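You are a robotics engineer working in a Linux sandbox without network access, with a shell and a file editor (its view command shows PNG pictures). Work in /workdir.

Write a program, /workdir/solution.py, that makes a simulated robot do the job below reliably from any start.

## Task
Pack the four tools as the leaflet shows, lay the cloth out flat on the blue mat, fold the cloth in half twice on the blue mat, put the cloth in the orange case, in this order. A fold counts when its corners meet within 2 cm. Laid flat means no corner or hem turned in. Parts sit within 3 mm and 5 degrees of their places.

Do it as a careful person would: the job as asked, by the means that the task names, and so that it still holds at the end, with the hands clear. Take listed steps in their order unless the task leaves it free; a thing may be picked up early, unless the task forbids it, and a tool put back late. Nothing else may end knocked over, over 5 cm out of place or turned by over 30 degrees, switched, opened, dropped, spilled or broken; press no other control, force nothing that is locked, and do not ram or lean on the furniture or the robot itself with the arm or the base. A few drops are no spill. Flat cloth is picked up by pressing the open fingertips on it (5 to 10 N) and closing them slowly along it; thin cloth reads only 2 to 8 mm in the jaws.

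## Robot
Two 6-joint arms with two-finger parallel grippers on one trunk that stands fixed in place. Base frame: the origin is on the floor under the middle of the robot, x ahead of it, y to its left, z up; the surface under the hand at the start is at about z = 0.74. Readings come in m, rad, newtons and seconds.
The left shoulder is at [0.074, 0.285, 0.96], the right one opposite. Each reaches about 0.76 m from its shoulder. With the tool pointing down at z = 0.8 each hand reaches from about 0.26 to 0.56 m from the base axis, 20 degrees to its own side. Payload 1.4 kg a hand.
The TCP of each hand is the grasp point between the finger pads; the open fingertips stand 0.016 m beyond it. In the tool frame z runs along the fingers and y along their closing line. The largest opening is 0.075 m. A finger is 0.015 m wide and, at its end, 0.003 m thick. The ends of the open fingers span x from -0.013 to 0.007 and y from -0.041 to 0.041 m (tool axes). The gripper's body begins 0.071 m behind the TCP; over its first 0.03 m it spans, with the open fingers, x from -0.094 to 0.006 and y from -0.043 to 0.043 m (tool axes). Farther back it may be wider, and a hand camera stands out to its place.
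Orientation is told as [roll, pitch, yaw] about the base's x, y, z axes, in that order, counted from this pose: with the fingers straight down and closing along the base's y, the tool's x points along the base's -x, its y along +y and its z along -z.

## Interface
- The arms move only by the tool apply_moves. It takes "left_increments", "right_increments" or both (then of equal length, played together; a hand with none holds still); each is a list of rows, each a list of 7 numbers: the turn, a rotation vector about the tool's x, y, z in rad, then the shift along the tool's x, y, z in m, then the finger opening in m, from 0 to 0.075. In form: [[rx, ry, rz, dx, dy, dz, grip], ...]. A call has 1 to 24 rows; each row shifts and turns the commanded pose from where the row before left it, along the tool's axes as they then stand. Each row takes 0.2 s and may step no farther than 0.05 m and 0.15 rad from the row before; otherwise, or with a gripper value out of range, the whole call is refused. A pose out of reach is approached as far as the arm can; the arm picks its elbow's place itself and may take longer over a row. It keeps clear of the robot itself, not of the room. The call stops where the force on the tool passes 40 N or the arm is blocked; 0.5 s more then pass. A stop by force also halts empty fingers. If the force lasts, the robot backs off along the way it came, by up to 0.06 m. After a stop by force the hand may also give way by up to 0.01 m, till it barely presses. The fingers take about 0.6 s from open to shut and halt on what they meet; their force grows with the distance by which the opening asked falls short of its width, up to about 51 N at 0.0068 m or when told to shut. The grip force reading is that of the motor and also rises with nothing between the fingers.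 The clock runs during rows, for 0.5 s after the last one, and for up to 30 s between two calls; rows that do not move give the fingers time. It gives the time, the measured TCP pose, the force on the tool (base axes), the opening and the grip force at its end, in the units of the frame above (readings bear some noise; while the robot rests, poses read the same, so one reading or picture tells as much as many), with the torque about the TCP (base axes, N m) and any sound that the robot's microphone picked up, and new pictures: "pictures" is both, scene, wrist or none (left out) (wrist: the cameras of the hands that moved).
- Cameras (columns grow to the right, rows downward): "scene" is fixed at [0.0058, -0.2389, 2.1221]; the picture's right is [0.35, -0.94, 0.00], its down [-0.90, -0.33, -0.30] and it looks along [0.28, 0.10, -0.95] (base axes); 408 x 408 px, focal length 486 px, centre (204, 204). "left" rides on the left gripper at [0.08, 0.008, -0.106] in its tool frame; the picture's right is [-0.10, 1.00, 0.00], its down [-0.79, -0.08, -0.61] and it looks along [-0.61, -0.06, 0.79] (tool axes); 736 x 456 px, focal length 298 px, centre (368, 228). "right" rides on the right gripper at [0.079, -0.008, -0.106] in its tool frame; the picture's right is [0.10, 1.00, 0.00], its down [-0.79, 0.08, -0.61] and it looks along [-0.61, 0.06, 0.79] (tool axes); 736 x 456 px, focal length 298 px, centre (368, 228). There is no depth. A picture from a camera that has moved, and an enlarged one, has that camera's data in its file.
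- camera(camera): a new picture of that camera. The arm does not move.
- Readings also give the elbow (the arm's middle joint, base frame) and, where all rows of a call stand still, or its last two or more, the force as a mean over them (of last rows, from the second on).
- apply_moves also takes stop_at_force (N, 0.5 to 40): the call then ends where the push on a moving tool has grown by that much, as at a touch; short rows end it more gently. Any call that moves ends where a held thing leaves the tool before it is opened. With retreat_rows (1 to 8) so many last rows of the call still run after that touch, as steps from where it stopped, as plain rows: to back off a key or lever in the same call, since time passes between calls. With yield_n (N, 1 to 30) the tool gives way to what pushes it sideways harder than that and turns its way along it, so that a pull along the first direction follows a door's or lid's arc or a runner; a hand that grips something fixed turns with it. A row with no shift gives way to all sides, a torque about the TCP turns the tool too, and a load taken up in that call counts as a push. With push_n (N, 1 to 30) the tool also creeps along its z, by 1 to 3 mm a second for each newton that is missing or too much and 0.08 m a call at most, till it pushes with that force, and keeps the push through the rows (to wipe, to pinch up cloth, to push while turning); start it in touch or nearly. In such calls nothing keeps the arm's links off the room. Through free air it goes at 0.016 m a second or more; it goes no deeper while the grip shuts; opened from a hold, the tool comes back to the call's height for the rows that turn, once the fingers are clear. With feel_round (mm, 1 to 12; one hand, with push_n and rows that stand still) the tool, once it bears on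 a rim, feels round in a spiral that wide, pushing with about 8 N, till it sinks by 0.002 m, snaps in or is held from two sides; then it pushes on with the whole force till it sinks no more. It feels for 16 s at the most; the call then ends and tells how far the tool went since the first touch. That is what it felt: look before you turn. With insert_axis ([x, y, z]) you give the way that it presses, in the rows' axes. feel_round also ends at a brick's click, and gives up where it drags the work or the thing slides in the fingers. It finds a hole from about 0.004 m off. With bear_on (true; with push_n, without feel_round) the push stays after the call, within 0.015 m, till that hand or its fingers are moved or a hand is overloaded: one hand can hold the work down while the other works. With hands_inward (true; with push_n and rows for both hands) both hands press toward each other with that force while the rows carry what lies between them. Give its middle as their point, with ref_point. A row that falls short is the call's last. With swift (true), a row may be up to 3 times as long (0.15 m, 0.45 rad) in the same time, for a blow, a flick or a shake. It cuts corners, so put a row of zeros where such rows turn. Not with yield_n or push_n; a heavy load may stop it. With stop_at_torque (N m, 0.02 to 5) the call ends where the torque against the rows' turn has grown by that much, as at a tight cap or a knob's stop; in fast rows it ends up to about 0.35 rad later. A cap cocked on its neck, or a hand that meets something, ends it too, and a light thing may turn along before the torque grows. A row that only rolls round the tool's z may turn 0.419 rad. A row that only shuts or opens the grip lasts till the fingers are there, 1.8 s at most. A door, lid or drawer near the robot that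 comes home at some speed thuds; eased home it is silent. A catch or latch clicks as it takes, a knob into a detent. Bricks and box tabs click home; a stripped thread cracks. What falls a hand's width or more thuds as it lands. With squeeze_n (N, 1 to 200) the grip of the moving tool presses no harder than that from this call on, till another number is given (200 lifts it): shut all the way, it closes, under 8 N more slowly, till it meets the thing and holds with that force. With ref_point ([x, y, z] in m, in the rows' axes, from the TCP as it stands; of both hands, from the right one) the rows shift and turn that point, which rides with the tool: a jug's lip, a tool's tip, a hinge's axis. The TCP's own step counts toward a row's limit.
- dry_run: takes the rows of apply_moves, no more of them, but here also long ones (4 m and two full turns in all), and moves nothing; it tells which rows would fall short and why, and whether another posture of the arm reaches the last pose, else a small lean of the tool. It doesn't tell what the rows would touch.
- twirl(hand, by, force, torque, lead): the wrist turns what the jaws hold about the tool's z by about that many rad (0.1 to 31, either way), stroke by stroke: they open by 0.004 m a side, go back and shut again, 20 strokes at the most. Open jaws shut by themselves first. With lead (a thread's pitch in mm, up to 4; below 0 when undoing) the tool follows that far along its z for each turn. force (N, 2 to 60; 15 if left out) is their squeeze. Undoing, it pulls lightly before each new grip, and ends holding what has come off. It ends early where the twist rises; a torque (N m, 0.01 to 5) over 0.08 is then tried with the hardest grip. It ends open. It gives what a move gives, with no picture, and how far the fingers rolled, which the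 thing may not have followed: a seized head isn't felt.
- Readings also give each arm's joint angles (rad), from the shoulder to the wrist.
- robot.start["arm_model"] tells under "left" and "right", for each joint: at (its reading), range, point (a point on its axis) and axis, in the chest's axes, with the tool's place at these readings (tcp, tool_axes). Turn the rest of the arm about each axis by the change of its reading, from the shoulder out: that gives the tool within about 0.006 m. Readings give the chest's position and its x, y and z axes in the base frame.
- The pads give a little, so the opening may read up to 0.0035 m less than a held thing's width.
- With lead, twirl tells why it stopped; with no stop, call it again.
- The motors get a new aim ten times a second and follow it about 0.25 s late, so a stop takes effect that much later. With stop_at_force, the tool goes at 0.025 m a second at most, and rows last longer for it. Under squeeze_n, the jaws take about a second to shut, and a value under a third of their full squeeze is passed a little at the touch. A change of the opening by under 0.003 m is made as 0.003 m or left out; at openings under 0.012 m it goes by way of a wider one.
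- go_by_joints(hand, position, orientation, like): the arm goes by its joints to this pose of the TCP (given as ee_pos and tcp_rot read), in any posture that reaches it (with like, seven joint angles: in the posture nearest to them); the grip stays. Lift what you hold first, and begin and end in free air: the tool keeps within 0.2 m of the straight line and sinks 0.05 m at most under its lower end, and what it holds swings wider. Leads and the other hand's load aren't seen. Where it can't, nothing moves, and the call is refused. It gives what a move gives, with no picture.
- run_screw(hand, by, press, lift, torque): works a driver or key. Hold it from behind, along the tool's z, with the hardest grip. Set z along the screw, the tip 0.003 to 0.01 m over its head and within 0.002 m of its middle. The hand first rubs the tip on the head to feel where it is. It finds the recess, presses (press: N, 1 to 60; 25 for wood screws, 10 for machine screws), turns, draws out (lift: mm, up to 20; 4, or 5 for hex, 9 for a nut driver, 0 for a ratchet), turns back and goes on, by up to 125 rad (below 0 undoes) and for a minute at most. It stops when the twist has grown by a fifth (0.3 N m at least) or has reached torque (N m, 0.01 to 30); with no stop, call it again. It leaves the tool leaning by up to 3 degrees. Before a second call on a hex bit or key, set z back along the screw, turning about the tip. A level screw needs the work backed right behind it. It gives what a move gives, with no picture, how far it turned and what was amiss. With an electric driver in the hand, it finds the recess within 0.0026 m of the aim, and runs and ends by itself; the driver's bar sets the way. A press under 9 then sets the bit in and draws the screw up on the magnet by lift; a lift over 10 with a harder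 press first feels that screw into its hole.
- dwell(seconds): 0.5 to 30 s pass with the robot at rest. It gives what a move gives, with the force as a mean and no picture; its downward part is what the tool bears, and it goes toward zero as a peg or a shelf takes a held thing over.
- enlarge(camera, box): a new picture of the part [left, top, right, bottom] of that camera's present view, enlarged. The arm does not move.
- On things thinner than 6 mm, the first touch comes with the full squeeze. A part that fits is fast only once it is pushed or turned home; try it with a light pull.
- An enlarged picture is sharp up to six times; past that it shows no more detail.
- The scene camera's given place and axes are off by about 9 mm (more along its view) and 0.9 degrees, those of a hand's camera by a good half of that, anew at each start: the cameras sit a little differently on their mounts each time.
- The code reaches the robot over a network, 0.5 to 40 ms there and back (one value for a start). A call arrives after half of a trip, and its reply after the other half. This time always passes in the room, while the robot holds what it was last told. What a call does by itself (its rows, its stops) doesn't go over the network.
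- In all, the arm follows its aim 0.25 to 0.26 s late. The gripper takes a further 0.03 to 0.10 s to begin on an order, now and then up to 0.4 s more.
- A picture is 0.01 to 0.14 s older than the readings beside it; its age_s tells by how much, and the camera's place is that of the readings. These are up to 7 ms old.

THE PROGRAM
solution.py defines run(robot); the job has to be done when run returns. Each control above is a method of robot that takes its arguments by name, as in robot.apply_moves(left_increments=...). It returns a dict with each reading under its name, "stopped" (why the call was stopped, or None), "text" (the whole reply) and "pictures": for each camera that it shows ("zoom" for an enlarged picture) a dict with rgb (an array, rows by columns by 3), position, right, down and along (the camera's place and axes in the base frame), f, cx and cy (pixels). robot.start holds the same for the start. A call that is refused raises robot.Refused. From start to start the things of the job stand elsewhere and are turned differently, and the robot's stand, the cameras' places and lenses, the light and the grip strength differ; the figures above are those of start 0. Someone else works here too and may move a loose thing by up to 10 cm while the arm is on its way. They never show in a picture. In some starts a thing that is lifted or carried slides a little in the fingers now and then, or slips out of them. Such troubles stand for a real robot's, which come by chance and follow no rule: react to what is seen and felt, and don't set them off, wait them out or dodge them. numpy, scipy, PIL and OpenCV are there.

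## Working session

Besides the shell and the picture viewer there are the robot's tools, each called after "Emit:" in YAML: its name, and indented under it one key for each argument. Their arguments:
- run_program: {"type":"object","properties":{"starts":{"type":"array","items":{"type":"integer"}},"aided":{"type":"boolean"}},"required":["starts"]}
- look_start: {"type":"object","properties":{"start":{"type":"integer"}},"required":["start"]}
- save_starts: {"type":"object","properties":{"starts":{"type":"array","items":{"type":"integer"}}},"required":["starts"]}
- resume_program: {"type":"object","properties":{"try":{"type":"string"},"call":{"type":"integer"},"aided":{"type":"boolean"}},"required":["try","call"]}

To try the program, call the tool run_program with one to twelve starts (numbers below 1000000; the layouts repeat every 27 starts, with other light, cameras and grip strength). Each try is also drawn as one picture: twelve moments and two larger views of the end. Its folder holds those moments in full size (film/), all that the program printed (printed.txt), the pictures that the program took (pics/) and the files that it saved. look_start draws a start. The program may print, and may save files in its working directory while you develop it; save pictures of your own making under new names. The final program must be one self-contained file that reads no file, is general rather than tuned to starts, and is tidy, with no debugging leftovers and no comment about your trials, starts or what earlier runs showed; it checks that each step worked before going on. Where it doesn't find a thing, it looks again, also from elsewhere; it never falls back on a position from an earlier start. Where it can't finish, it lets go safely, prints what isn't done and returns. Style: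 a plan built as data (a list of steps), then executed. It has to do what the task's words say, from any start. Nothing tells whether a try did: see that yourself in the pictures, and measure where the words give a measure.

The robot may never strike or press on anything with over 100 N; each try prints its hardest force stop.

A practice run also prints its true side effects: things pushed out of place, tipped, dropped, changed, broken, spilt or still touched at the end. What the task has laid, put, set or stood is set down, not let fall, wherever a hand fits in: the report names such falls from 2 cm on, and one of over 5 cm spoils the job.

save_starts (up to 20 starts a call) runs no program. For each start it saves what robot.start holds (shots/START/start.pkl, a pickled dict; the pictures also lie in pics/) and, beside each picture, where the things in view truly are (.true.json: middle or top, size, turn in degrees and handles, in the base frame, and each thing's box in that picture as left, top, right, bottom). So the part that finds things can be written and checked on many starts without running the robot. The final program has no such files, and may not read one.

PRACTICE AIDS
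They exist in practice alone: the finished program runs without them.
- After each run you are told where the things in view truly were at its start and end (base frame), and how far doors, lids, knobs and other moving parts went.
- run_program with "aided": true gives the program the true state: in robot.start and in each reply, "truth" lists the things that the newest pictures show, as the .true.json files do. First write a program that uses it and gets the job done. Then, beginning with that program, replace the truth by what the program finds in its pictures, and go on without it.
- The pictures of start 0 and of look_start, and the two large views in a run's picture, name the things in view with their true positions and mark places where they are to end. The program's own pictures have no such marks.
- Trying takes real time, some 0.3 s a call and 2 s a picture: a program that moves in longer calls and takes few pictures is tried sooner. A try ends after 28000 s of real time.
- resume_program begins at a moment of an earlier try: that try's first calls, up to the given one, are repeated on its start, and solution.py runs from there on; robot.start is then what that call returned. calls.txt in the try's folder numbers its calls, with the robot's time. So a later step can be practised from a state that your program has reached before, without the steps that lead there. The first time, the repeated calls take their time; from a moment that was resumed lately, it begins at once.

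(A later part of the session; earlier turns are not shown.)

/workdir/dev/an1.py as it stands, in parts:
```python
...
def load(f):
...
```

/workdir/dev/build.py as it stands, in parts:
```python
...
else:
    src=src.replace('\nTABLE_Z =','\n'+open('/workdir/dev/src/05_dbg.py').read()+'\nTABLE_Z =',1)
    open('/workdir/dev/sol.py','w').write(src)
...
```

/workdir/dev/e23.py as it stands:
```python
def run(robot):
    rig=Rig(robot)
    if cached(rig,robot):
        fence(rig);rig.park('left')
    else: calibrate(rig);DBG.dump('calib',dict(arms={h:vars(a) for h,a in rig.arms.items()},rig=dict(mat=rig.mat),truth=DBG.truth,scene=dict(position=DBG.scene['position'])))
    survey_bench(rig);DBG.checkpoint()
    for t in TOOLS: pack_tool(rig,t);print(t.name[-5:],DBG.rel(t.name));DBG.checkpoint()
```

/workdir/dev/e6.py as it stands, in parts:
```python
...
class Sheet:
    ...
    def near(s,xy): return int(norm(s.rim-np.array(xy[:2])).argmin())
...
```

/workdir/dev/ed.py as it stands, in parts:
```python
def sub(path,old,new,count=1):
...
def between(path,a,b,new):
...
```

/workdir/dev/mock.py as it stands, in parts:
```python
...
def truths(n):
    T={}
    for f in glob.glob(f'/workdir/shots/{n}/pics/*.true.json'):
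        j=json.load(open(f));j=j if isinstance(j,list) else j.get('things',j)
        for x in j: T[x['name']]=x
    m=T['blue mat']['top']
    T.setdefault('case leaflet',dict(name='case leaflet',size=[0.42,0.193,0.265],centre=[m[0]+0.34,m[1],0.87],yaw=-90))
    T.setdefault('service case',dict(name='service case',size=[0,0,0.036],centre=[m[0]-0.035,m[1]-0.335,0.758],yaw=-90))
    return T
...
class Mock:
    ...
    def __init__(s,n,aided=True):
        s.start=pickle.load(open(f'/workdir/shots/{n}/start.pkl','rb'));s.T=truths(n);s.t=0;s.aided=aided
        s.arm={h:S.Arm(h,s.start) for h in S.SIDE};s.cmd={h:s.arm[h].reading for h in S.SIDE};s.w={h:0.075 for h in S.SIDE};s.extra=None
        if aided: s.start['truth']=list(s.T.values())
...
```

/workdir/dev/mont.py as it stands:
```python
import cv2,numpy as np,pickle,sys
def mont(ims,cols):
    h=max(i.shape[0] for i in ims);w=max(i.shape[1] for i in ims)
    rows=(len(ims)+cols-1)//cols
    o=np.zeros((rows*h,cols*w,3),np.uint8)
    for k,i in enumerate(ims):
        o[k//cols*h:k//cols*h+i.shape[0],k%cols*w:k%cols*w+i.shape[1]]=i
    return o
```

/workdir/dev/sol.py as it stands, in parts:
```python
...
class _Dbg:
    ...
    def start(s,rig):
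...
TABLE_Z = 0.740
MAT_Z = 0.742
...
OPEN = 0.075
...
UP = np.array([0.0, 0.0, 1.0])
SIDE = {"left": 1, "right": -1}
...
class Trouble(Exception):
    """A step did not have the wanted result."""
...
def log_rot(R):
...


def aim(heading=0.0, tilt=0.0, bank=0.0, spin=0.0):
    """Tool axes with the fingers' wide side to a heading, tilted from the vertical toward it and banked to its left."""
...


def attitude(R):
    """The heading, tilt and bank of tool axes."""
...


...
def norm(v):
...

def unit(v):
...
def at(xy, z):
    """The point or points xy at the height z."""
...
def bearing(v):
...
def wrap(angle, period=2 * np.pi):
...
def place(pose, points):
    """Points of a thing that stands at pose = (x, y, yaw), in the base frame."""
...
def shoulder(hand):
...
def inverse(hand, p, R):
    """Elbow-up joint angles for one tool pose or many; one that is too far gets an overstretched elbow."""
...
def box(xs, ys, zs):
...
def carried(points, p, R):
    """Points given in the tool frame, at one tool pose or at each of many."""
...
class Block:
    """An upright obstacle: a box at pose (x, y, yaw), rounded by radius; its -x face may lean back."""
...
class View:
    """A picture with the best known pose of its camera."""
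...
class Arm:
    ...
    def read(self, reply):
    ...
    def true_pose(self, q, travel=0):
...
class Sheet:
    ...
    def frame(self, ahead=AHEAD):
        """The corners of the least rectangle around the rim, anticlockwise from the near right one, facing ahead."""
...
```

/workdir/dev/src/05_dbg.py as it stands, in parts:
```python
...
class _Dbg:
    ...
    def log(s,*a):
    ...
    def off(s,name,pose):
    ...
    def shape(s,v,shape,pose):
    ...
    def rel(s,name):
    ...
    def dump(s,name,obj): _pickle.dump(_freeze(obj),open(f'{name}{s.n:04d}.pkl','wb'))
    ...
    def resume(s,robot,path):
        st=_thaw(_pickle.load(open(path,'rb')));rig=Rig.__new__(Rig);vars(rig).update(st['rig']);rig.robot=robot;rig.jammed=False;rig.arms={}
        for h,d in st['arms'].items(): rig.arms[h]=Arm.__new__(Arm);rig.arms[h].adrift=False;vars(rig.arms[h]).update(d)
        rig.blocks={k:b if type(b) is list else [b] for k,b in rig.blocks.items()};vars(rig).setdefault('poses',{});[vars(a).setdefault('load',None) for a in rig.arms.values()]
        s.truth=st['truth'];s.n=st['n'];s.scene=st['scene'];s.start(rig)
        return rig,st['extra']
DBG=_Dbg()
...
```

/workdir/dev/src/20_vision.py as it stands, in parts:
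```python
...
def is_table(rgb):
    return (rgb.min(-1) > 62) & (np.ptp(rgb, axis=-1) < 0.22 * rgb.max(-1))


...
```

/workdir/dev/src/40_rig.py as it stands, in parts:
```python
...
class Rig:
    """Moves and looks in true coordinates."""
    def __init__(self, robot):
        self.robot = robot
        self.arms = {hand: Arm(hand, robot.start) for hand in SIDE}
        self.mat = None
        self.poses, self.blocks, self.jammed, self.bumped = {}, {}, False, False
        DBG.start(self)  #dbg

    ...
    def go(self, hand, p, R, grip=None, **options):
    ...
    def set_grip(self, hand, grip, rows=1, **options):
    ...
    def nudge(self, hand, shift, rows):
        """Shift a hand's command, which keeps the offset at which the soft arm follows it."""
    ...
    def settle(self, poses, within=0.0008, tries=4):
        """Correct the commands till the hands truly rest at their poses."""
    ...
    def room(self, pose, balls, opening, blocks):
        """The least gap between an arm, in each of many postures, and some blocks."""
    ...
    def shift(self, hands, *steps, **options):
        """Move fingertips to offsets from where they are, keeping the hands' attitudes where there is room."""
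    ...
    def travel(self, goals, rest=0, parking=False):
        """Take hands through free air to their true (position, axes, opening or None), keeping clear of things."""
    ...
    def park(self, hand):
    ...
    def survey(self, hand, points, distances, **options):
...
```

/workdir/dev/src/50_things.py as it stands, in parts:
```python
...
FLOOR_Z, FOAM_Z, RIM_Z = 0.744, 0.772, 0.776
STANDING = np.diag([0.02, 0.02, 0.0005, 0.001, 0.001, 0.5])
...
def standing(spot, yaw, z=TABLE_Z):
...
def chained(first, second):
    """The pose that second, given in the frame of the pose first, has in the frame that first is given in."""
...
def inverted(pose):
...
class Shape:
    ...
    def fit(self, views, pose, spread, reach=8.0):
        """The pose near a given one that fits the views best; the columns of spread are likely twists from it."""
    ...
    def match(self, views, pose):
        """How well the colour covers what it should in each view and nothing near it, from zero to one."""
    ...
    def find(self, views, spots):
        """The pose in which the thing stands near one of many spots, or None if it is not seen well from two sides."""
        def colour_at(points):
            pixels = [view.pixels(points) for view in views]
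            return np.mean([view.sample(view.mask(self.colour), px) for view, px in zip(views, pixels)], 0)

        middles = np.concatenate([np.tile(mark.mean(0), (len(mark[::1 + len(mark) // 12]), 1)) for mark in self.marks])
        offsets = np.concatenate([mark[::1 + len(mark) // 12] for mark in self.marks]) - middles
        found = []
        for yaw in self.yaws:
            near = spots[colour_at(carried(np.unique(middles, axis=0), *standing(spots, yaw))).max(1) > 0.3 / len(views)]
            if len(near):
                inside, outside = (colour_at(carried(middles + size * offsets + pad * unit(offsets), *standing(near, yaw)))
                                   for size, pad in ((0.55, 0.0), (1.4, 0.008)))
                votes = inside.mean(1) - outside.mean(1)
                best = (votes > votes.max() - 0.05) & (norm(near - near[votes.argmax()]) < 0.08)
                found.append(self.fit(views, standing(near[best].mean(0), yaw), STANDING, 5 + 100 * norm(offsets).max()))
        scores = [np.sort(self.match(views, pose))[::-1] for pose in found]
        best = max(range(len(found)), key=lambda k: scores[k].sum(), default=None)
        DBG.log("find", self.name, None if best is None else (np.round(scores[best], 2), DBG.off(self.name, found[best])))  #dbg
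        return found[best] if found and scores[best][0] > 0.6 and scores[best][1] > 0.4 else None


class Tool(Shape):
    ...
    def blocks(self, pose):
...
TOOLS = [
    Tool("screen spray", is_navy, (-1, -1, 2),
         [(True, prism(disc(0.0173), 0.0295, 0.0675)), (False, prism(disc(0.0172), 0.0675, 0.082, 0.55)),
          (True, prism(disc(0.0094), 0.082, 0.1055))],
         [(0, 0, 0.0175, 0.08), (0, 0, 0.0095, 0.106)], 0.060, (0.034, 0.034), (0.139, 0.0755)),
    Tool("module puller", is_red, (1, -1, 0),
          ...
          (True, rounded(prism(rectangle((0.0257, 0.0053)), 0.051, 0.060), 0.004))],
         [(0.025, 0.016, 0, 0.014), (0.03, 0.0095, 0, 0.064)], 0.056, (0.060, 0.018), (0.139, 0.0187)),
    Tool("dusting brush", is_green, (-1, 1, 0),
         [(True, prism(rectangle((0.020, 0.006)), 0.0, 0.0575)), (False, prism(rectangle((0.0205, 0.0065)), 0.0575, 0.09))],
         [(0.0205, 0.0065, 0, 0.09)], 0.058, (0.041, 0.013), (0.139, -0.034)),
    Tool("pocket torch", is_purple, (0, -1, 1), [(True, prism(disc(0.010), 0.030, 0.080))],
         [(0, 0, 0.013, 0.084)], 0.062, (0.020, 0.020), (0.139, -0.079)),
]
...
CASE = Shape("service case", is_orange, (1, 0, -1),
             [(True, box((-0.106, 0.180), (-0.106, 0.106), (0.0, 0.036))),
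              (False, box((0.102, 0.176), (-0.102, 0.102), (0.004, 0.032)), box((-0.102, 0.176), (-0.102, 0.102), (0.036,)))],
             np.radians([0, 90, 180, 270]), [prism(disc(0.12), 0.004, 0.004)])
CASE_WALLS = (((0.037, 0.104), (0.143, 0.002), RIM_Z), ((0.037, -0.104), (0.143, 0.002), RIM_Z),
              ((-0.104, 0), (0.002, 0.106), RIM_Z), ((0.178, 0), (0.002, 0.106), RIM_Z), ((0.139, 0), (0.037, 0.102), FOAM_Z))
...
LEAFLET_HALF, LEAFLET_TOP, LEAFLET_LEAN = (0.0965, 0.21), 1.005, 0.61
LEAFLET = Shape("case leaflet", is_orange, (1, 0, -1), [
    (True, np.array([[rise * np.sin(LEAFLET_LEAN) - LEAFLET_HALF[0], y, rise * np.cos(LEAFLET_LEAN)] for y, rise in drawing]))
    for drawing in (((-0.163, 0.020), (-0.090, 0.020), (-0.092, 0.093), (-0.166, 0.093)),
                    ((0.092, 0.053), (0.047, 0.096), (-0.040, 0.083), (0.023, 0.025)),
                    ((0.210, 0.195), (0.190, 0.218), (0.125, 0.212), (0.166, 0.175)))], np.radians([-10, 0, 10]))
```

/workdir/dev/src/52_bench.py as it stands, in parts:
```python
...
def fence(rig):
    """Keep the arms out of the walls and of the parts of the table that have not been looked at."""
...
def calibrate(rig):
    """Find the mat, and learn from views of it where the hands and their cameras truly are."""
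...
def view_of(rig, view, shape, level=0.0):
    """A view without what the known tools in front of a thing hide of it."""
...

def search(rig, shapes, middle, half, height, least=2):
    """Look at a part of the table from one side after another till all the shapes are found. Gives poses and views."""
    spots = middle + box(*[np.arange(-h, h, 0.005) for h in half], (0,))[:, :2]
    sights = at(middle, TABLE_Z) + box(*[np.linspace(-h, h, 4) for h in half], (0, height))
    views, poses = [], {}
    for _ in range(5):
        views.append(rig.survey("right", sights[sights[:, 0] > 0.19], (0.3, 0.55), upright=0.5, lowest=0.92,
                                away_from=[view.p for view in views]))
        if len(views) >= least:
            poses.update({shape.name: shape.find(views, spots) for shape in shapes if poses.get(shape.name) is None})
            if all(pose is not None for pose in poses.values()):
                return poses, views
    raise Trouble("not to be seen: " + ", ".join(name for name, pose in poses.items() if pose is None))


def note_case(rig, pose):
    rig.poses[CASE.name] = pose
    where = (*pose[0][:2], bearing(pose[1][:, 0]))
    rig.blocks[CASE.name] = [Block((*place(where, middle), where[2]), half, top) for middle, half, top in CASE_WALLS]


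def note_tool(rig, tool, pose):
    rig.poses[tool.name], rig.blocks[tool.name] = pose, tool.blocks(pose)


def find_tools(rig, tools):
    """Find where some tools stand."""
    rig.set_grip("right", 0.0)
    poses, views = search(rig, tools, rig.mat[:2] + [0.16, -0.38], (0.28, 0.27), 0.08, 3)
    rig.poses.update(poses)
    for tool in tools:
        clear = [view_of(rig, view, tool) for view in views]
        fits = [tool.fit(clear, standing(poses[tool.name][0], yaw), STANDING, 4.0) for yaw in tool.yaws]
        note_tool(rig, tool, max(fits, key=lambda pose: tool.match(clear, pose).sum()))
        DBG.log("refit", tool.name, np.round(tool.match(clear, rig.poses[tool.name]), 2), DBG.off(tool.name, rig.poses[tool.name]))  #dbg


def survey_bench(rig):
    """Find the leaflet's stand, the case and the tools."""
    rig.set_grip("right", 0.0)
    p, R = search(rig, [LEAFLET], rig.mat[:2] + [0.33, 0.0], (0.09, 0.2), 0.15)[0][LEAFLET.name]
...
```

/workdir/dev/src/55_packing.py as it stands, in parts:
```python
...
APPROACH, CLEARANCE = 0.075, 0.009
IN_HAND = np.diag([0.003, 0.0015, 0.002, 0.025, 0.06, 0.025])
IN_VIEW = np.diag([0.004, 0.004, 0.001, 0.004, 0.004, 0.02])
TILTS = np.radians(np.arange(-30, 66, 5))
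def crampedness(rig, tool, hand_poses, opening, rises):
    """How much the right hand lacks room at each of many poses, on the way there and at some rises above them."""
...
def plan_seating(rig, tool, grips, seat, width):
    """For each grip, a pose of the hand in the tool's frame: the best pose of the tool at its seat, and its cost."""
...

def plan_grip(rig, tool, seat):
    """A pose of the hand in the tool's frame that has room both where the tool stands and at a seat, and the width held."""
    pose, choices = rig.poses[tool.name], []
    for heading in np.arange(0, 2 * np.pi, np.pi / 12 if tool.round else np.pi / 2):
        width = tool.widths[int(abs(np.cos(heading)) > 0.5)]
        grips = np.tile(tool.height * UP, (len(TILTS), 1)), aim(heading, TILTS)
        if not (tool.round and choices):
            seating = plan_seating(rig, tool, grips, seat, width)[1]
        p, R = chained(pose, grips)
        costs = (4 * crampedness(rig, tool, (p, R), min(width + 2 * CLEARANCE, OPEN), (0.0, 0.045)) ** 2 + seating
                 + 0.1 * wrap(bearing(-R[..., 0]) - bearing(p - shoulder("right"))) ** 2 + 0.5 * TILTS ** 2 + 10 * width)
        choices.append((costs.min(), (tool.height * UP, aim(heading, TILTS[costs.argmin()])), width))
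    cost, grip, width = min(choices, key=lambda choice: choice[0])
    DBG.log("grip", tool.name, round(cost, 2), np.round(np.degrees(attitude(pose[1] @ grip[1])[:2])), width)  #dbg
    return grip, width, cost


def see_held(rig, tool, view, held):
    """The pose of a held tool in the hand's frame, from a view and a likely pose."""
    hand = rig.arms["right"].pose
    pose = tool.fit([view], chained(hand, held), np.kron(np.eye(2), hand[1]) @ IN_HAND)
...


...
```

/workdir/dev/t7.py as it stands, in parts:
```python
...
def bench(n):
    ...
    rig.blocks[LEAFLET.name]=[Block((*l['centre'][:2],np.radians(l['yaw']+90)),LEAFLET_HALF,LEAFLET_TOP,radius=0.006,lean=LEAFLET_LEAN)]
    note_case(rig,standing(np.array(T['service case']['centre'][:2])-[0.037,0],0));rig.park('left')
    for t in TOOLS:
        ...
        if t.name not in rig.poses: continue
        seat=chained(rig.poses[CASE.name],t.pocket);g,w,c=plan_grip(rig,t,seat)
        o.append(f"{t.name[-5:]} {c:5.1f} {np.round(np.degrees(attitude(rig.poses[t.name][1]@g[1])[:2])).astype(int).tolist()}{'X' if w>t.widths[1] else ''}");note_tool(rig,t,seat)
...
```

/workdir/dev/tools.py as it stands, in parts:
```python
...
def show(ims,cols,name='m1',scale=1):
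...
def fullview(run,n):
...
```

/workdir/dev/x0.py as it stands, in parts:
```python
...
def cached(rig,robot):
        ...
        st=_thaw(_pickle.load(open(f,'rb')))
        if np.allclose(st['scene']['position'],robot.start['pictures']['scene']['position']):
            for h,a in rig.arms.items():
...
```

View /workdir/dev/m1.png

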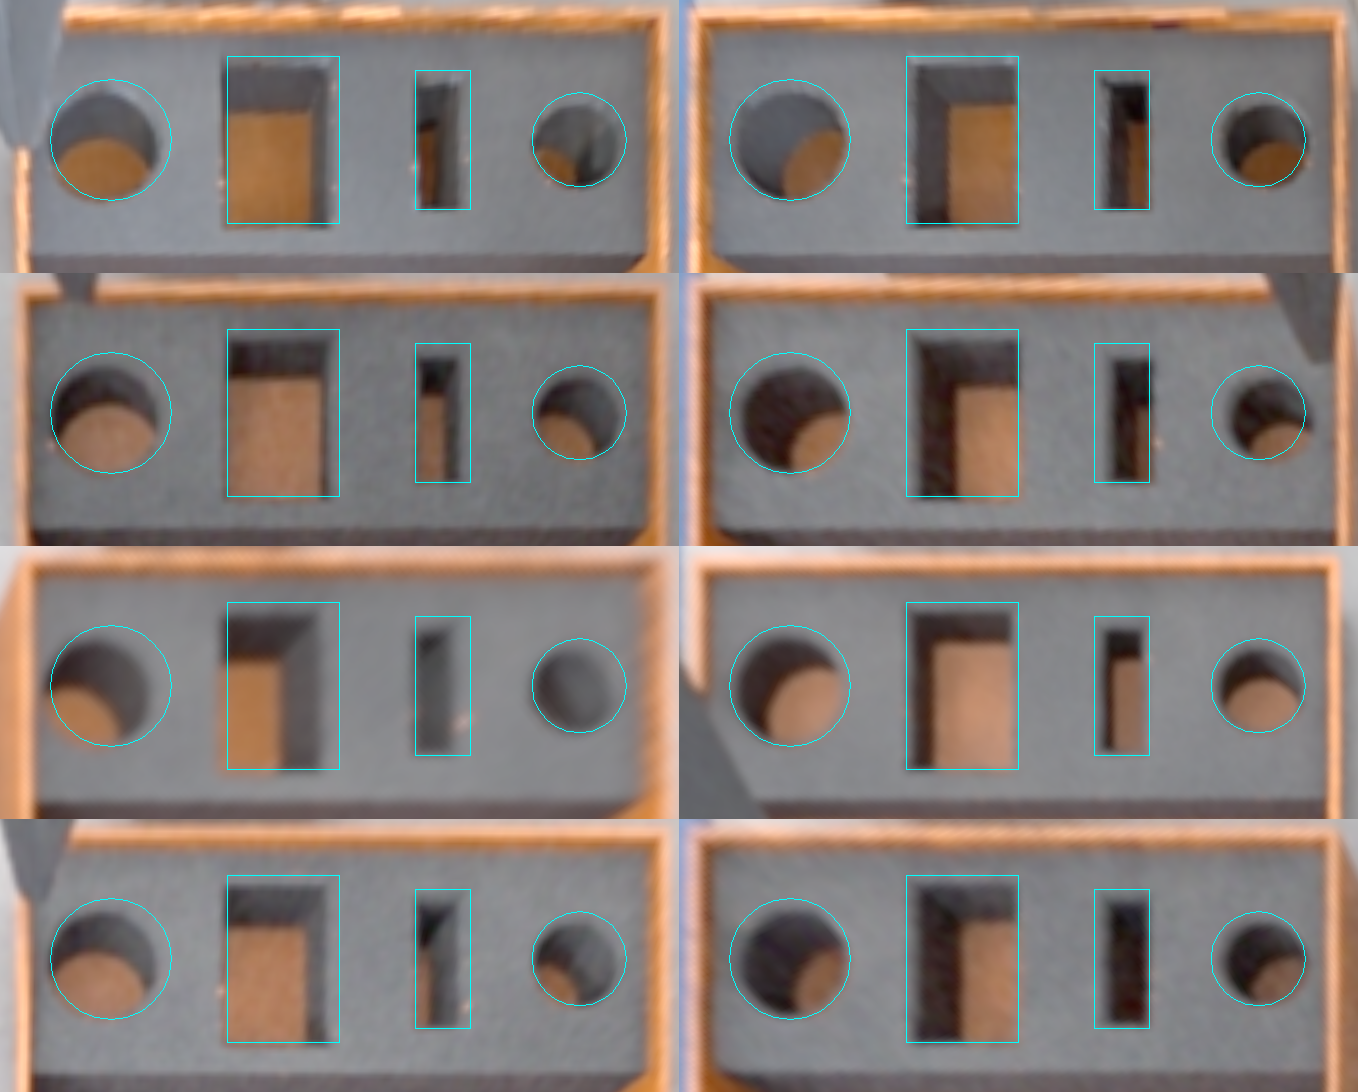

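```bash
cd /workdir/dev; cp -r src src_045; python - <<'E'
from ed import *
f='src/50_things.py'
sub(f,"""                found.append(self.fit(views, standing(near[best].mean(0), yaw), STANDING, 5 + 100 * norm(offsets).max()))
""","""                p, R = self.fit(views, standing(near[best].mean(0), yaw), STANDING, 5 + 100 * size)
                slid = [(p + share * size * R[:, 0], R) for share in np.linspace(-0.6, 0.6, 13)]
                found.append(self.fit(views, max(slid, key=lambda pose: self.match(views, pose).sum()), STANDING))
""")
sub(f,"""        found = []
        for yaw in self.yaws:""","""        found, size = [], norm(offsets).max()
        for yaw in self.yaws:""")
sub(f,"""middles + size * offsets + pad * unit(offsets), *standing(near, yaw)))
                                   for size, pad in""","""middles + scale * offsets + pad * unit(offsets), *standing(near, yaw)))
                                   for scale, pad in""")
sub(f,"(0.139, 0.0755)","(0.1385, 0.0768)");sub(f,"(0.139, 0.0187)","(0.1385, 0.019)");sub(f,"(0.139, -0.034)","(0.1385, -0.034)");sub(f,"(0.139, -0.079)","(0.1385, -0.0795)")
f='src/40_rig.py'
sub(f,"self.poses, self.blocks, self.jammed, self.bumped = {}, {}, False, False","self.poses, self.blocks, self.packed = {}, {}, []\n        self.jammed = self.bumped = False")
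f='src/05_dbg.py'
sub(f,"vars(rig).setdefault('poses',{});","vars(rig).setdefault('poses',{});vars(rig).setdefault('packed',[]);")
s=open('src/52_bench.py').read()
s=s[:s.index('def search(')]+'''def search(rig, shapes, middle, half, height, least=2):
    """Look at a part of the table from one side after another till all the shapes are found. Gives poses and views."""
    spots = middle + box(*[np.arange(-h - 0.07, h + 0.07, 0.005) for h in half], (0,))[:, :2]
    sights = at(middle, TABLE_Z) + box(*[np.linspace(-h, h, 4) for h in half], (0, height))
    views, poses = [], {}
    rig.set_grip("right", 0.0)
    for _ in range(5):
        views.append(rig.survey("right", sights[sights[:, 0] > 0.19], (0.3, 0.55), upright=0.5, lowest=0.92,
                                away_from=[view.p for view in views]))
        if len(views) >= least:
            poses.update({shape.name: shape.find(views, spots) for shape in shapes if poses.get(shape.name) is None})
            if all(pose is not None for pose in poses.values()):
                return poses, views
    raise Trouble("not to be seen: " + ", ".join(name for name, pose in poses.items() if pose is None))


def note_tool(rig, tool, pose):
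    rig.poses[tool.name], rig.blocks[tool.name] = pose, tool.blocks(pose)


def note_case(rig, pose):
    rig.poses[CASE.name] = pose
    where = (*pose[0][:2], bearing(pose[1][:, 0]))
    rig.blocks[CASE.name] = [Block((*place(where, middle), where[2]), half, top) for middle, half, top in CASE_WALLS]
    for tool in TOOLS:
        if tool.name in rig.packed:
            note_tool(rig, tool, chained(pose, tool.pocket))


def find_leaflet(rig):
    p, R = search(rig, [LEAFLET], rig.mat[:2] + [0.33, 0.0], (0.09, 0.2), 0.15)[0][LEAFLET.name]
    rig.blocks[LEAFLET.name] = [Block((*p[:2], bearing(R[:, 0])), LEAFLET_HALF, LEAFLET_TOP, radius=0.006, lean=LEAFLET_LEAN)]


def find_case(rig):
    note_case(rig, search(rig, [CASE], rig.mat[:2] + [-0.04, -0.34], (0.15, 0.13), 0.04)[0][CASE.name])


def find_tools(rig):
    """Find where the tools stand that are not yet packed."""
    tools = [tool for tool in TOOLS if tool.name not in rig.packed]
    poses, views = search(rig, tools, rig.mat[:2] + [0.16, -0.36], (0.28, 0.27), 0.08, 3)
    rig.poses.update(poses)
    for tool in tools:
        clear = [view_of(rig, view, tool) for view in views]
        fits = [tool.fit(clear, standing(poses[tool.name][0], yaw), STANDING, 4.0) for yaw in tool.yaws]
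        note_tool(rig, tool, max(fits, key=lambda pose: tool.match(clear, pose).sum()))
        DBG.log("refit", tool.name, np.round(tool.match(clear, rig.poses[tool.name]), 2), DBG.off(tool.name, rig.poses[tool.name]))  #dbg
    rig.blocks.pop("unseen", None)


'''
open('src/52_bench.py','w').write(s)
f='src/55_packing.py'
between(f,'def plan_grip(','def see_held(','''def plan_grip(rig, tool, pose, seat):
    """A grip that has room both at a pose of the tool and at a seat: its cost, the grip, and the width held."""
    choices = []
    for heading in np.arange(0, 2 * np.pi, np.pi / 12 if tool.round else np.pi / 2):
        width = tool.widths[int(abs(np.cos(heading)) > 0.5)]
        grips = np.tile(tool.height * UP, (len(TILTS), 1)), aim(heading, TILTS)
        if not (tool.round and choices):
            seating = plan_seating(rig, tool, grips, seat, width)[1]
        p, R = chained(pose, grips)
        costs = (4 * crampedness(rig, tool, (p, R), min(width + 2 * CLEARANCE, OPEN), (0.0, 0.045)) ** 2 + seating
                 + 0.1 * wrap(bearing(-R[..., 0]) - bearing(p - shoulder("right"))) ** 2 + 0.5 * TILTS ** 2 + 10 * width)
        choices.append((costs.min(), (tool.height * UP, aim(heading, TILTS[costs.argmin()])), width))
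    return min(choices, key=lambda choice: choice[0])


def stands_on_mat(rig, tool):
    """Poses on the mat at which a tool can be set down for a while."""
    return [standing(rig.mat[:2] + spot, yaw, MAT_Z) for spot in ((0.0, -0.09), (0.1, -0.07)) for yaw in tool.yaws]


def plan_move(rig, tool):
    """A grip, its width, and a stand on the mat if the tool needs another grip to get into its pocket."""
    pose, pocket = rig.poses[tool.name], chained(rig.poses[CASE.name], tool.pocket)
    plans = [(*plan_grip(rig, tool, pose, pocket), None)]
    for stand in stands_on_mat(rig, tool) if plans[0][0] > 2.5 else ():
        cost, grip, width = plan_grip(rig, tool, pose, stand)
        plans.append((cost + plan_grip(rig, tool, stand, pocket)[0] + 0.5, grip, width, stand))
    cost, grip, width, stand = min(plans, key=lambda plan: plan[0])
    DBG.log("grip", tool.name, round(cost, 2), np.round(np.degrees(attitude(pose[1] @ grip[1])[:2])), width, stand is not None)  #dbg
    if cost > 8:
        raise Trouble("there is no room to grip the %s" % tool.name)
    return grip, width, stand


''')
s=open(f).read()
s=s[:s.index('def see_held(')]+'''class Hold:
    """The right hand's hold on a tool: the width held, and the tool's pose in the hand's frame."""

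    def __init__(self, rig, tool, width, pose):
        self.rig, self.arm, self.tool, self.width = rig, rig.arms["right"], tool, width
        self.note(pose)

    def note(self, pose):
        self.rig.poses[self.tool.name], self.inside = pose, chained(inverted(self.arm.pose), pose)
        self.arm.load = carried(self.tool.points, *self.inside)

    @property
    def pose(self):
        return chained(self.arm.pose, self.inside)

    def look(self):
        """A new view, which also tells how the tool now sits between the fingers."""
        if not self.arm.holding:
            raise Trouble("the %s slipped out of the fingers" % self.tool.name)
        view, twists = self.rig.look("right", learn=False), np.kron(np.eye(2), self.arm.pose[1]) @ IN_HAND
        for doubt in (1, 4):
            pose = self.tool.fit([view], self.pose, doubt * twists, 8.0 * doubt)
            DBG.log("held", np.round(self.tool.match([view], pose), 2), np.round(self.arm.pose[1].T @ (pose[0] - self.pose[0]) * 1000, 1), np.round(np.degrees(log_rot(self.arm.pose[1].T @ pose[1] @ self.inside[1].T)), 1), DBG.off(self.tool.name, pose))  #dbg
            DBG.shape(view, self.tool, pose)  #dbg
            if self.tool.match([view], pose)[0] > (0.85 if doubt == 1 else 0.6):
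                self.note(pose)
                return view
        raise Trouble("the %s sits badly in the fingers" % self.tool.name)

    def hand_for(self, pose, height):
        """The hand's pose that has the tool at some height over a pose."""
        return chained((pose[0] + height * UP, pose[1]), inverted(self.inside))

    def best_seat(self, seats):
        """Of some seats, and the ways in which the tool fits them, the pose at which the hand has most room."""
        grip = [part[None] for part in inverted(self.inside)]
        plans = [(seat[0], *plan_seating(self.rig, self.tool, grip, seat, self.width)) for seat in seats]
        p, R, _ = min(plans, key=lambda plan: plan[2][0])
        return p, R[0]

    def release(self, floor):
        """Lower the tool till it stands on a floor, open the hand and draw it back along its fingers."""
        for _ in range(3):
            self.rig.nudge("right", -(max(self.pose[0][2] - floor, 0) + 0.005) * UP, rows=4)
            DBG.log("sunk", round(self.pose[0][2] - floor, 4), DBG.rel(self.tool.name))  #dbg
            if self.pose[0][2] - floor < 0.002:
                break
        note_tool(self.rig, self.tool, standing(self.pose[0], bearing(self.pose[1][:, 0])))
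        (p, R), self.arm.load = self.arm.pose, None
        self.rig.set_grip("right", min(self.width + 0.014, OPEN), rest=1)
        self.rig.go("right", p - APPROACH * R[:, 2], R, step=0.015, rest=1)


def take_tool(rig, tool, grip, width):
    """Close in on a tool by sight and grip it."""
    arm, opening = rig.arms["right"], min(width + 2 * CLEARANCE, OPEN)
    p, R = chained(rig.poses[tool.name], grip)
    rig.travel({"right": (p - APPROACH * R[:, 2], R, opening)}, rest=1)
    for back in (APPROACH / 2, 0.0):
        views = [view_of(rig, rig.look("right", learn=False), tool)]
        pose = tool.fit(views, rig.poses[tool.name], STANDING * 0.3)
        DBG.log("seen", np.round(tool.match(views, pose), 2), DBG.off(tool.name, pose))  #dbg
        DBG.shape(views[0], tool, pose)  #dbg
        if tool.match(views, pose)[0] < 0.6 or norm(pose[0] - rig.poses[tool.name][0]) > 0.012:
            raise Trouble("the %s has been moved" % tool.name)
        note_tool(rig, tool, pose)
        p, R = chained(pose, grip)
        lag = (arm.true_pose(inverse("right", *arm.command))[0] - arm.pose[0]) * (back == 0)
        rig.go("right", p - back * R[:, 2] + lag, R, step=0.015, rest=1)
        rig.settle({"right": (p - back * R[:, 2], R)}, 0.002, 3)
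    rig.set_grip("right", 0.0, rest=1)
    DBG.log("gripped", arm.opening, np.round((arm.pose[0] - p) * 1000, 1))  #dbg
    if not -0.005 < arm.opening - width < 0.004:
        rig.set_grip("right", opening, rest=1)
        rig.go("right", p - APPROACH * R[:, 2], R, step=0.015)
        raise Trouble("the %s is not between the fingers" % tool.name)
    hold = Hold(rig, tool, width, (pose[0] + R[:, 1] * ((arm.pose[0] - p) @ R[:, 1]), pose[1]))
    del rig.blocks[tool.name]
    rig.go("right", p + 0.05 * UP, R, step=0.02, rest=1)
    return hold


def stand_tool(rig, hold, stands):
    """Set a held tool down on the mat."""
    stand = hold.best_seat(stands)
    rig.travel({"right": (*hold.hand_for(stand, 0.04), None)}, rest=1)
    hold.look()
    rig.go("right", *hold.hand_for(stand, 0.012), step=0.015)
    rig.settle({"right": hold.hand_for(stand, 0.006)}, 0.0015)
    hold.release(MAT_Z)


def seat_tool(rig, hold):
    """Bring a held tool over its pocket, as one picture shows both, and lower it to the case's floor."""
    tool, case, depth = hold.tool, rig.poses[CASE.name], FOAM_Z - FLOOR_Z
    seat = chained(inverted(case), hold.best_seat([chained(case, tool.pocket)]))
    rig.travel({"right": (*hold.hand_for(chained(case, seat), depth + 0.03), None)}, rest=1)
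    for miss in 0.002 * np.array([[0, 0, 0], [0, 0, 0], [1, 0, 0], [-1, 0, 0], [0, 1, 0], [0, -1, 0]]):
        for above, within in ((0.01, 0.002), (0.003, 0.0006)):
            view = view_of(rig, hold.look(), CASE)
            case = CASE.fit([view], case, IN_VIEW)
            DBG.log("case", np.round(CASE.match([view], case), 2), DBG.off(CASE.name, case))  #dbg
            DBG.shape(view, CASE, case)  #dbg
            if CASE.match([view], case)[0] < 0.75:
                raise Trouble("the case has been moved")
            p, R = hold.hand_for(chained(case, seat), depth + above)
            rig.settle({"right": (p + miss, R)}, within, 5)
        DBG.log("over", DBG.off(tool.name, hold.pose), DBG.rel(tool.name))  #dbg
        floor = chained(case, seat)[0][2]
        for push in (0.015, 0.008):
            rig.nudge("right", -push * UP, rows=4)
            DBG.log("dipped", round(hold.pose[0][2] - floor, 4), DBG.rel(tool.name))  #dbg
            if hold.pose[0][2] - floor < depth - 0.005:
                return hold.release(floor)
        rig.nudge("right", 0.03 * UP, rows=3)
    raise Trouble("the %s does not go into its pocket" % tool.name)


def is_packed(rig, tool, view):
    """Whether a view shows a tool down in its pocket."""
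    seat = chained(CASE.fit([view_of(rig, view, CASE)], rig.poses[CASE.name], IN_VIEW), tool.pocket)
    view = view_of(rig, view, tool, FOAM_Z)
    p, R = pose = tool.fit([view], seat, np.diag([0.001, 0.001, 0.004, 0.03, 0.03, 0.03]))
    DBG.log("packed", np.round(tool.match([view], pose), 2), np.round((p - seat[0]) * 1000, 1), np.round(np.degrees(log_rot(R @ seat[1].T)), 1), DBG.rel(tool.name))  #dbg
    DBG.shape(view, tool, pose)  #dbg
    return tool.match([view], pose)[0] > 0.6 and norm(p - seat[0]) < 0.01 and norm(log_rot(R @ seat[1].T)) < 0.12


def pack_tool(rig, tool):
    """Take a tool from where it stands and set it into its pocket; after a mishap, set it down and look afresh."""
    for _ in range(6):
        hold = None
        try:
            grip, width, stand = plan_move(rig, tool)
            hold = take_tool(rig, tool, grip, width)
            hold.look()
            if stand is not None:
                stand_tool(rig, hold, [stand])
                continue
            seat_tool(rig, hold)
            if is_packed(rig, tool, rig.look("right", learn=False)):
                return rig.packed.append(tool.name)
        except Trouble as trouble:
            DBG.log("TROUBLE", trouble, where(trouble)); print("T", trouble)  #dbg
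            if hold is not None and hold.arm.holding:
                stand_tool(rig, hold, stands_on_mat(rig, tool))
        rig.arms["right"].load = None
        rig.shift(["right"], 0.06 * UP, skip=[tool.name])
        find_case(rig)
        find_tools(rig)
    raise Trouble("the %s could not be packed" % tool.name)


'''
open(f,'w').write(s)
open('e23.py','w').write('''def run(robot):
    rig=Rig(robot)
    if cached(rig,robot):
        fence(rig);rig.park('left')
    else: calibrate(rig);DBG.dump('calib',dict(arms={h:vars(a) for h,a in rig.arms.items()},rig=dict(mat=rig.mat),truth=DBG.truth,scene=dict(position=DBG.scene['position'])))
    find_leaflet(rig);find_case(rig);find_tools(rig)
    for t in TOOLS: pack_tool(rig,t)
    print('done')
''')
sub('t7.py',"g,w,c=plan_grip(rig,t,seat)","c,g,w=plan_grip(rig,t,rig.poses[t.name],seat)")
E
python build.py x0.py e23.py; (python mock.py 6 & python mock.py 13; wait); cat ed.py build.py
python - <<'E'
from tools import *
import time
for r in ('045_start9','045_start25','045_start24'):
    V=[fullview(r,n) for n in (8,10)];t=V[0].d['truth']['service case'];m=V[0].d['mat'];t0=time.time()
    p=CASE.find(V,m[:2]+[-0.04,-0.34]+box(np.arange(-.22,.22,.005),np.arange(-.2,.2,.005),(0,))[:,:2]);print(p[0]-t['centre']+[0.037,0,0.018],CASE.match(V,p),time.time()-t0)
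E
```

```text
EXC Trouble("the right hand's camera does not see the mat well") [86, 2363, 1277]
13 sim 33 cpu 1
def sub(path,old,new,count=1):
    path='/workdir/dev/'+path;s=open(path).read()
    assert old in s,(path,old[:60])
    open(path,'w').write(s.replace(old,new,count))
def between(path,a,b,new):
    path='/workdir/dev/'+path;s=open(path).read();i=s.index(a);j=s.index(b,i) if b else len(s)
    open(path,'w').write(s[:i]+new+s[j:])
import sys,glob,re
args=[a for a in sys.argv[1:] if not a.startswith('-')]
final='--final' in sys.argv
parts=[p for p in sorted(glob.glob('/workdir/dev/src/*.py')) if '05_dbg' not in p]
src=''.join(open(p).read() for p in parts)
if final: src=''.join(l for l in src.splitlines(True) if not l.rstrip().endswith('#dbg')).rstrip()+'\n'
else:
    src=src.replace('\nTABLE_Z =','\n'+open('/workdir/dev/src/05_dbg.py').read()+'\nTABLE_Z =',1)
    open('/workdir/dev/sol.py','w').write(src)
    for a in args: src+='\n'+open('/workdir/dev/'+a).read()
if not final and '--lib' not in sys.argv: src+='\nrun=_guard(run)\n'
compile(src,'solution.py','exec')
if '--lib' not in sys.argv: open('/workdir/solution.py','w').write(src)
[ 0.001 -0.     0.   ] [0.994 0.992] 0.9409775733947754
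[-0.016 -0.001  0.001] [0.992 0.996] 0.937504768371582
[0.006 0.    0.   ] [0.992 0.99 ] 0.8182704448699951Traceback (most recent call last):
  File "/workdir/dev/mock.py", line 118, in <module>
    for f in glob.glob('/tmp/mock/*'): os.remove(f)
                                       ~~~~~~~~~^^^
FileNotFoundError: [Errno 2] No such file or directory: '/tmp/mock/v0066.pkl'
```

```bash
cd /workdir/dev; python mock.py 13; cat /tmp/mock/dbg.txt | head -30; python mock.py 6;  grep -E "grip |TROUB|packed|find" /tmp/mock/dbg.txt | cut -c1-170
python - <<'E'
from tools import *
r='045_start25'
V=[fullview(r,n) for n in (8,10)];t=V[0].d['truth']['service case'];m=V[0].d['mat'];print(t['centre'],m,V[0].d['truth']['blue mat']['top'])
p=CASE.find(V,m[:2]+[-0.04,-0.34]+box(np.arange(-.22,.22,.005),np.arange(-.2,.2,.005),(0,))[:,:2]);print(p)
for dx in (-0.016,-0.008,0,0.008,0.016): print(dx,CASE.match(V,(p[0]+[dx,0,0],p[1])))
E
```

```text
EXC Trouble("the right hand's camera does not see the mat well") [86, 2363, 1277]
13 sim 33 cpu 1
[1 0s 0r] register left True [-23.3  26.5  -0.5] [ 0.07  0.11 -0.55]
[2 0s 0r] register right False [0. 0. 0.] [0. 0. 0.]
[2 0s 0r] travel ['right'] 0.0 0.004 -0.014
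[3 1s 0r] travel ['left'] 0.0 0.008 0.029
[5 3s 0r] register left True [-0.8 -1.   0.5] [-0.2   0.05 -0.05]
[5 3s 0r] travel ['left'] 0.0 0.027 0.048
[7 6s 0r] register left True [-0.8  1.6  0.7] [-0.01 -0.05 -0.05]
[7 6s 0r] travel ['left'] 0.0 0.064 0.085
[9 9s 0r] register left True [-0.2 -1.3  0.4] [ 0.15 -0.05 -0.13]
[9 9s 0r] travel ['left'] 0.0 0.054 0.075
[11 11s 0r] register left True [ 0.1 -0.6 -0.9] [-0.    0.03  0.02]
[11 11s 0r] travel ['left'] 0.0 0.051 0.072
[13 13s 0r] register left True [-0.5  0.  -0.3] [-0.    0.   -0.02]
[13 13s 0r] travel ['left'] 0.0 0.065 0.086
[15 15s 0r] register left True [ 0.2 -0.1 -0.2] [-0.03 -0.04 -0.01]
[15 15s 0r] travel ['left'] 0.0 0.064 0.085
[16 18s 0r] travel ['right'] 0.0 0.019 0.04
[18 20s 1r] register right False [0. 0. 0.] [0. 0. 0.]
[18 20s 1r] travel ['right'] 0.0 0.019 0.04
[20 24s 1r] register right False [0. 0. 0.] [0. 0. 0.]
[20 24s 1r] travel ['right'] 0.17 0.004 0.018
[22 27s 1r] register right False [0. 0. 0.] [0. 0. 0.]
[22 27s 1r] travel ['right'] 0.0 0.004 0.018
[24 29s 1r] register right False [0. 0. 0.] [0. 0. 0.]
[24 29s 1r] travel ['right'] 0.0 0.047 0.068
[26 31s 1r] register right False [0. 0. 0.] [0. 0. 0.]
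[26 31s 1r] travel ['right'] 0.0 0.004 0.02
[28 33s 1r] register right False [0. 0. 0.] [0. 0. 0.]
[28 33s 1r] Traceback (most recent call last):
  File "/workdir/solution.py", line 86, in run
done
6 sim 146 cpu 14
[33 38s 2r] find case leaflet (array([0.99, 0.98]), 'off [-0.9 -0.2  1.9] 0.1')
[38 46s 3r] find service case (array([1., 1.]), 'off [ 0.   1.2 -0.4] -0.0')
[45 55s 4r] find screen spray (array([1.  , 1.  , 0.98]), 'off [-1.   3.1 -0.2] -0.0')
[45 55s 5r] find module puller (array([1.  , 1.  , 0.99]), 'off [-2.9  1.9  0.1] 2.2')
[45 55s 5r] find dusting brush (array([1., 1., 1.]), 'off [-1.7  2.2 -0.3] 0.4')
[45 55s 6r] find pocket torch (array([1.  , 0.99, 0.  ]), 'off [-0.4  2.3  0.1] -0.0')
[45 55s 6r] grip screen spray 0.54 [-18.  20.] 0.034 False
[65 75s 8r] packed [0.76] [-0.3 -1.1 -0.5] [ 0.5 -0.1 -0.2] true [ 233 -163   -4] yaw 163.0 tilt 0
[65 75s 9r] grip module puller 2.28 [-25.  55.] 0.06 True
[80 93s 11r] grip module puller 0.68 [90.  5.] 0.018 False
[100 113s 12r] packed [1.] [-0.2 -0.3  2.3] [ 0.9 -0.   0.4] true [411 -28  -4] yaw -27.0 tilt 0
[100 113s 12r] grip dusting brush 0.44 [-24.  20.] 0.013 False
[120 130s 13r] packed [0.79] [-0.2 -0.1  1.3] [0. 0. 0.] true [260 -99  -4] yaw 156.0 tilt 0
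[120 130s 13r] grip pocket torch 0.28 [-29.  -0.] 0.02 False
[139 146s 14r] packed [1.] [-0.3  0.4  1.6] [-0.2 -0.1 -0. ] true [  38 -166   -4] yaw 157.0 tilt 0
[0.325, -0.375, 0.758] [ 0.36 -0.04  0.  ] [0.36, -0.04, 0.742]
(array([ 0.272, -0.376,  0.741]), array([[-1.   ,  0.001, -0.   ],
       [-0.001, -1.   ,  0.001],
       [-0.   ,  0.001,  1.   ]]))
-0.016 [0.951 0.963]
-0.008 [0.955 0.973]
0 [0.992 0.996]
0.008 [0.974 0.972]
0.016 [0.938 0.946]
```

```bash
cd /workdir/dev; python - <<'E'
from tools import *
for n in range(30):
    s=pickle.load(open(f'/workdir/shots/{n}/start.pkl','rb'));print(n,[np.round(View(s['pictures'][h]).gain,2).tolist() for h in SIDE],end='; ')
from ed import *
sub('src/50_things.py',"np.radians([0, 90, 180, 270])","np.radians([-20, 0, 20])")
s=pickle.load(open(f'/workdir/shots/13/start.pkl','rb'));show([s['pictures'][h]['rgb'][...,::-1] for h in SIDE],2,scale=0.6)
E
python build.py x0.py e23.py
```

```text
0 [[1.090000033378601, 0.9800000190734863, 0.9399999976158142], [0.9599999785423279, 1.0, 1.0399999618530273]]; 1 [[0.9900000095367432, 1.0, 1.0], [0.949999988079071, 1.0099999904632568, 1.0399999618530273]]; 2 [[0.9900000095367432, 1.0199999809265137, 1.0], [1.0099999904632568, 1.0099999904632568, 0.9700000286102295]]; 3 [[0.9599999785423279, 1.0099999904632568, 1.0399999618530273], [0.9300000071525574, 1.0, 1.0800000429153442]]; 4 [[0.9900000095367432, 1.0099999904632568, 1.0], [0.9900000095367432, 1.0099999904632568, 1.0]]; 5 [[1.0, 1.0199999809265137, 0.9800000190734863], [0.9800000190734863, 1.0099999904632568, 1.0099999904632568]]; 6 [[0.9300000071525574, 1.0, 1.0700000524520874], [0.9200000166893005, 1.0, 1.090000033378601]]; 7 [[0.9800000190734863, 1.0099999904632568, 1.0], [0.949999988079071, 1.0, 1.059999942779541]]; 8 [[0.9200000166893005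, 1.0, 1.100000023841858], [0.9399999976158142, 1.0, 1.0700000524520874]]; 9 [[0.9700000286102295, 1.0199999809265137, 1.0], [0.9700000286102295, 1.0199999809265137, 1.0099999904632568]]; 10 [[0.9700000286102295, 1.0199999809265137, 1.0099999904632568], [0.9700000286102295, 1.0199999809265137, 1.0099999904632568]]; 11 [[0.9700000286102295, 1.0, 1.0399999618530273], [0.9900000095367432, 1.0, 1.0199999809265137]]; 12 [[0.9200000166893005, 1.0199999809265137, 1.0800000429153442], [0.9300000071525574, 1.0099999904632568, 1.059999942779541]]; 13 [[0.9300000071525574, 1.0, 1.090000033378601], [0.8799999952316284, 1.0199999809265137, 1.1299999952316284]]; 14 [[1.0099999904632568, 1.0299999713897705, 0.9599999785423279], [0.9399999976158142, 1.0299999713897705, 1.0299999713897705]]; 15 [[0.9900000095367432, 1.0399999618530273, 0.9700000286102295], [0.9700000286102295, 1.0199999809265137, 1.0099999904632568]]; 16 [[0.9800000190734863, 1.0099999904632568, 1.0099999904632568], [0.9800000190734863, 1.0199999809265137, 1.0099999904632568]]; 17 [[1.0199999809265137, 1.0099999904632568, 0.9700000286102295], [0.9900000095367432, 1.0099999904632568, 0.9900000095367432]]; 18 [[0.9700000286102295, 1.0, 1.0199999809265137], [0.9700000286102295, 1.0, 1.0399999618530273]]; 19 [[0.9399999976158142, 1.0199999809265137, 1.0499999523162842], [0.9300000071525574, 1.0099999904632568, 1.059999942779541]]; 20 [[0.9399999976158142, 1.0099999904632568, 1.059999942779541], [0.9700000286102295, 1.0199999809265137, 1.0199999809265137]]; 21 [[1.0099999904632568, 1.0199999809265137, 0.9700000286102295], [0.9200000166893005, 1.0, 1.090000033378601]]; 22 [[1.059999942779541, 1.0099999904632568, 0.9399999976158142], [0.9200000166893005, 1.0, 1.100000023841858]]; 23 [[0.9599999785423279, 1.0199999809265137, 1.0299999713897705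], [0.9200000166893005, 1.0099999904632568, 1.0800000429153442]]; 24 [[0.9700000286102295, 1.0199999809265137, 1.0099999904632568], [1.0, 1.0, 1.0]]; 25 [[0.949999988079071, 1.0099999904632568, 1.0299999713897705], [0.949999988079071, 1.0099999904632568, 1.0499999523162842]]; 26 [[0.9800000190734863, 1.0, 1.0199999809265137], [0.9300000071525574, 1.0099999904632568, 1.0700000524520874]]; 27 [[0.9399999976158142, 1.0, 1.0700000524520874], [0.949999988079071, 1.0, 1.059999942779541]]; 28 [[0.9800000190734863, 1.0, 1.0199999809265137], [0.949999988079071, 0.9900000095367432, 1.0700000524520874]]; 29 [[0.9200000166893005, 1.0099999904632568, 1.0800000429153442], [0.9399999976158142, 1.0, 1.059999942779541]]; 
```

```bash
cd /workdir/dev; python - <<'E'
from ed import *
sub('src/20_vision.py',"(rgb.min(-1) > 62) & (np.ptp(rgb, axis=-1) < 0.22 * rgb.max(-1))","(rgb.min(-1) > 52) & (np.ptp(rgb, axis=-1) < 0.29 * rgb.max(-1))")
E
python build.py x0.py e23.py; python mock.py 13 22
```

```text
T the case has been moved
EXC Trouble('not to be seen: dusting brush') [86, 2365, 1554, 1332, 1304]
13 sim 156 cpu 19
done
22 sim 140 cpu 14
```

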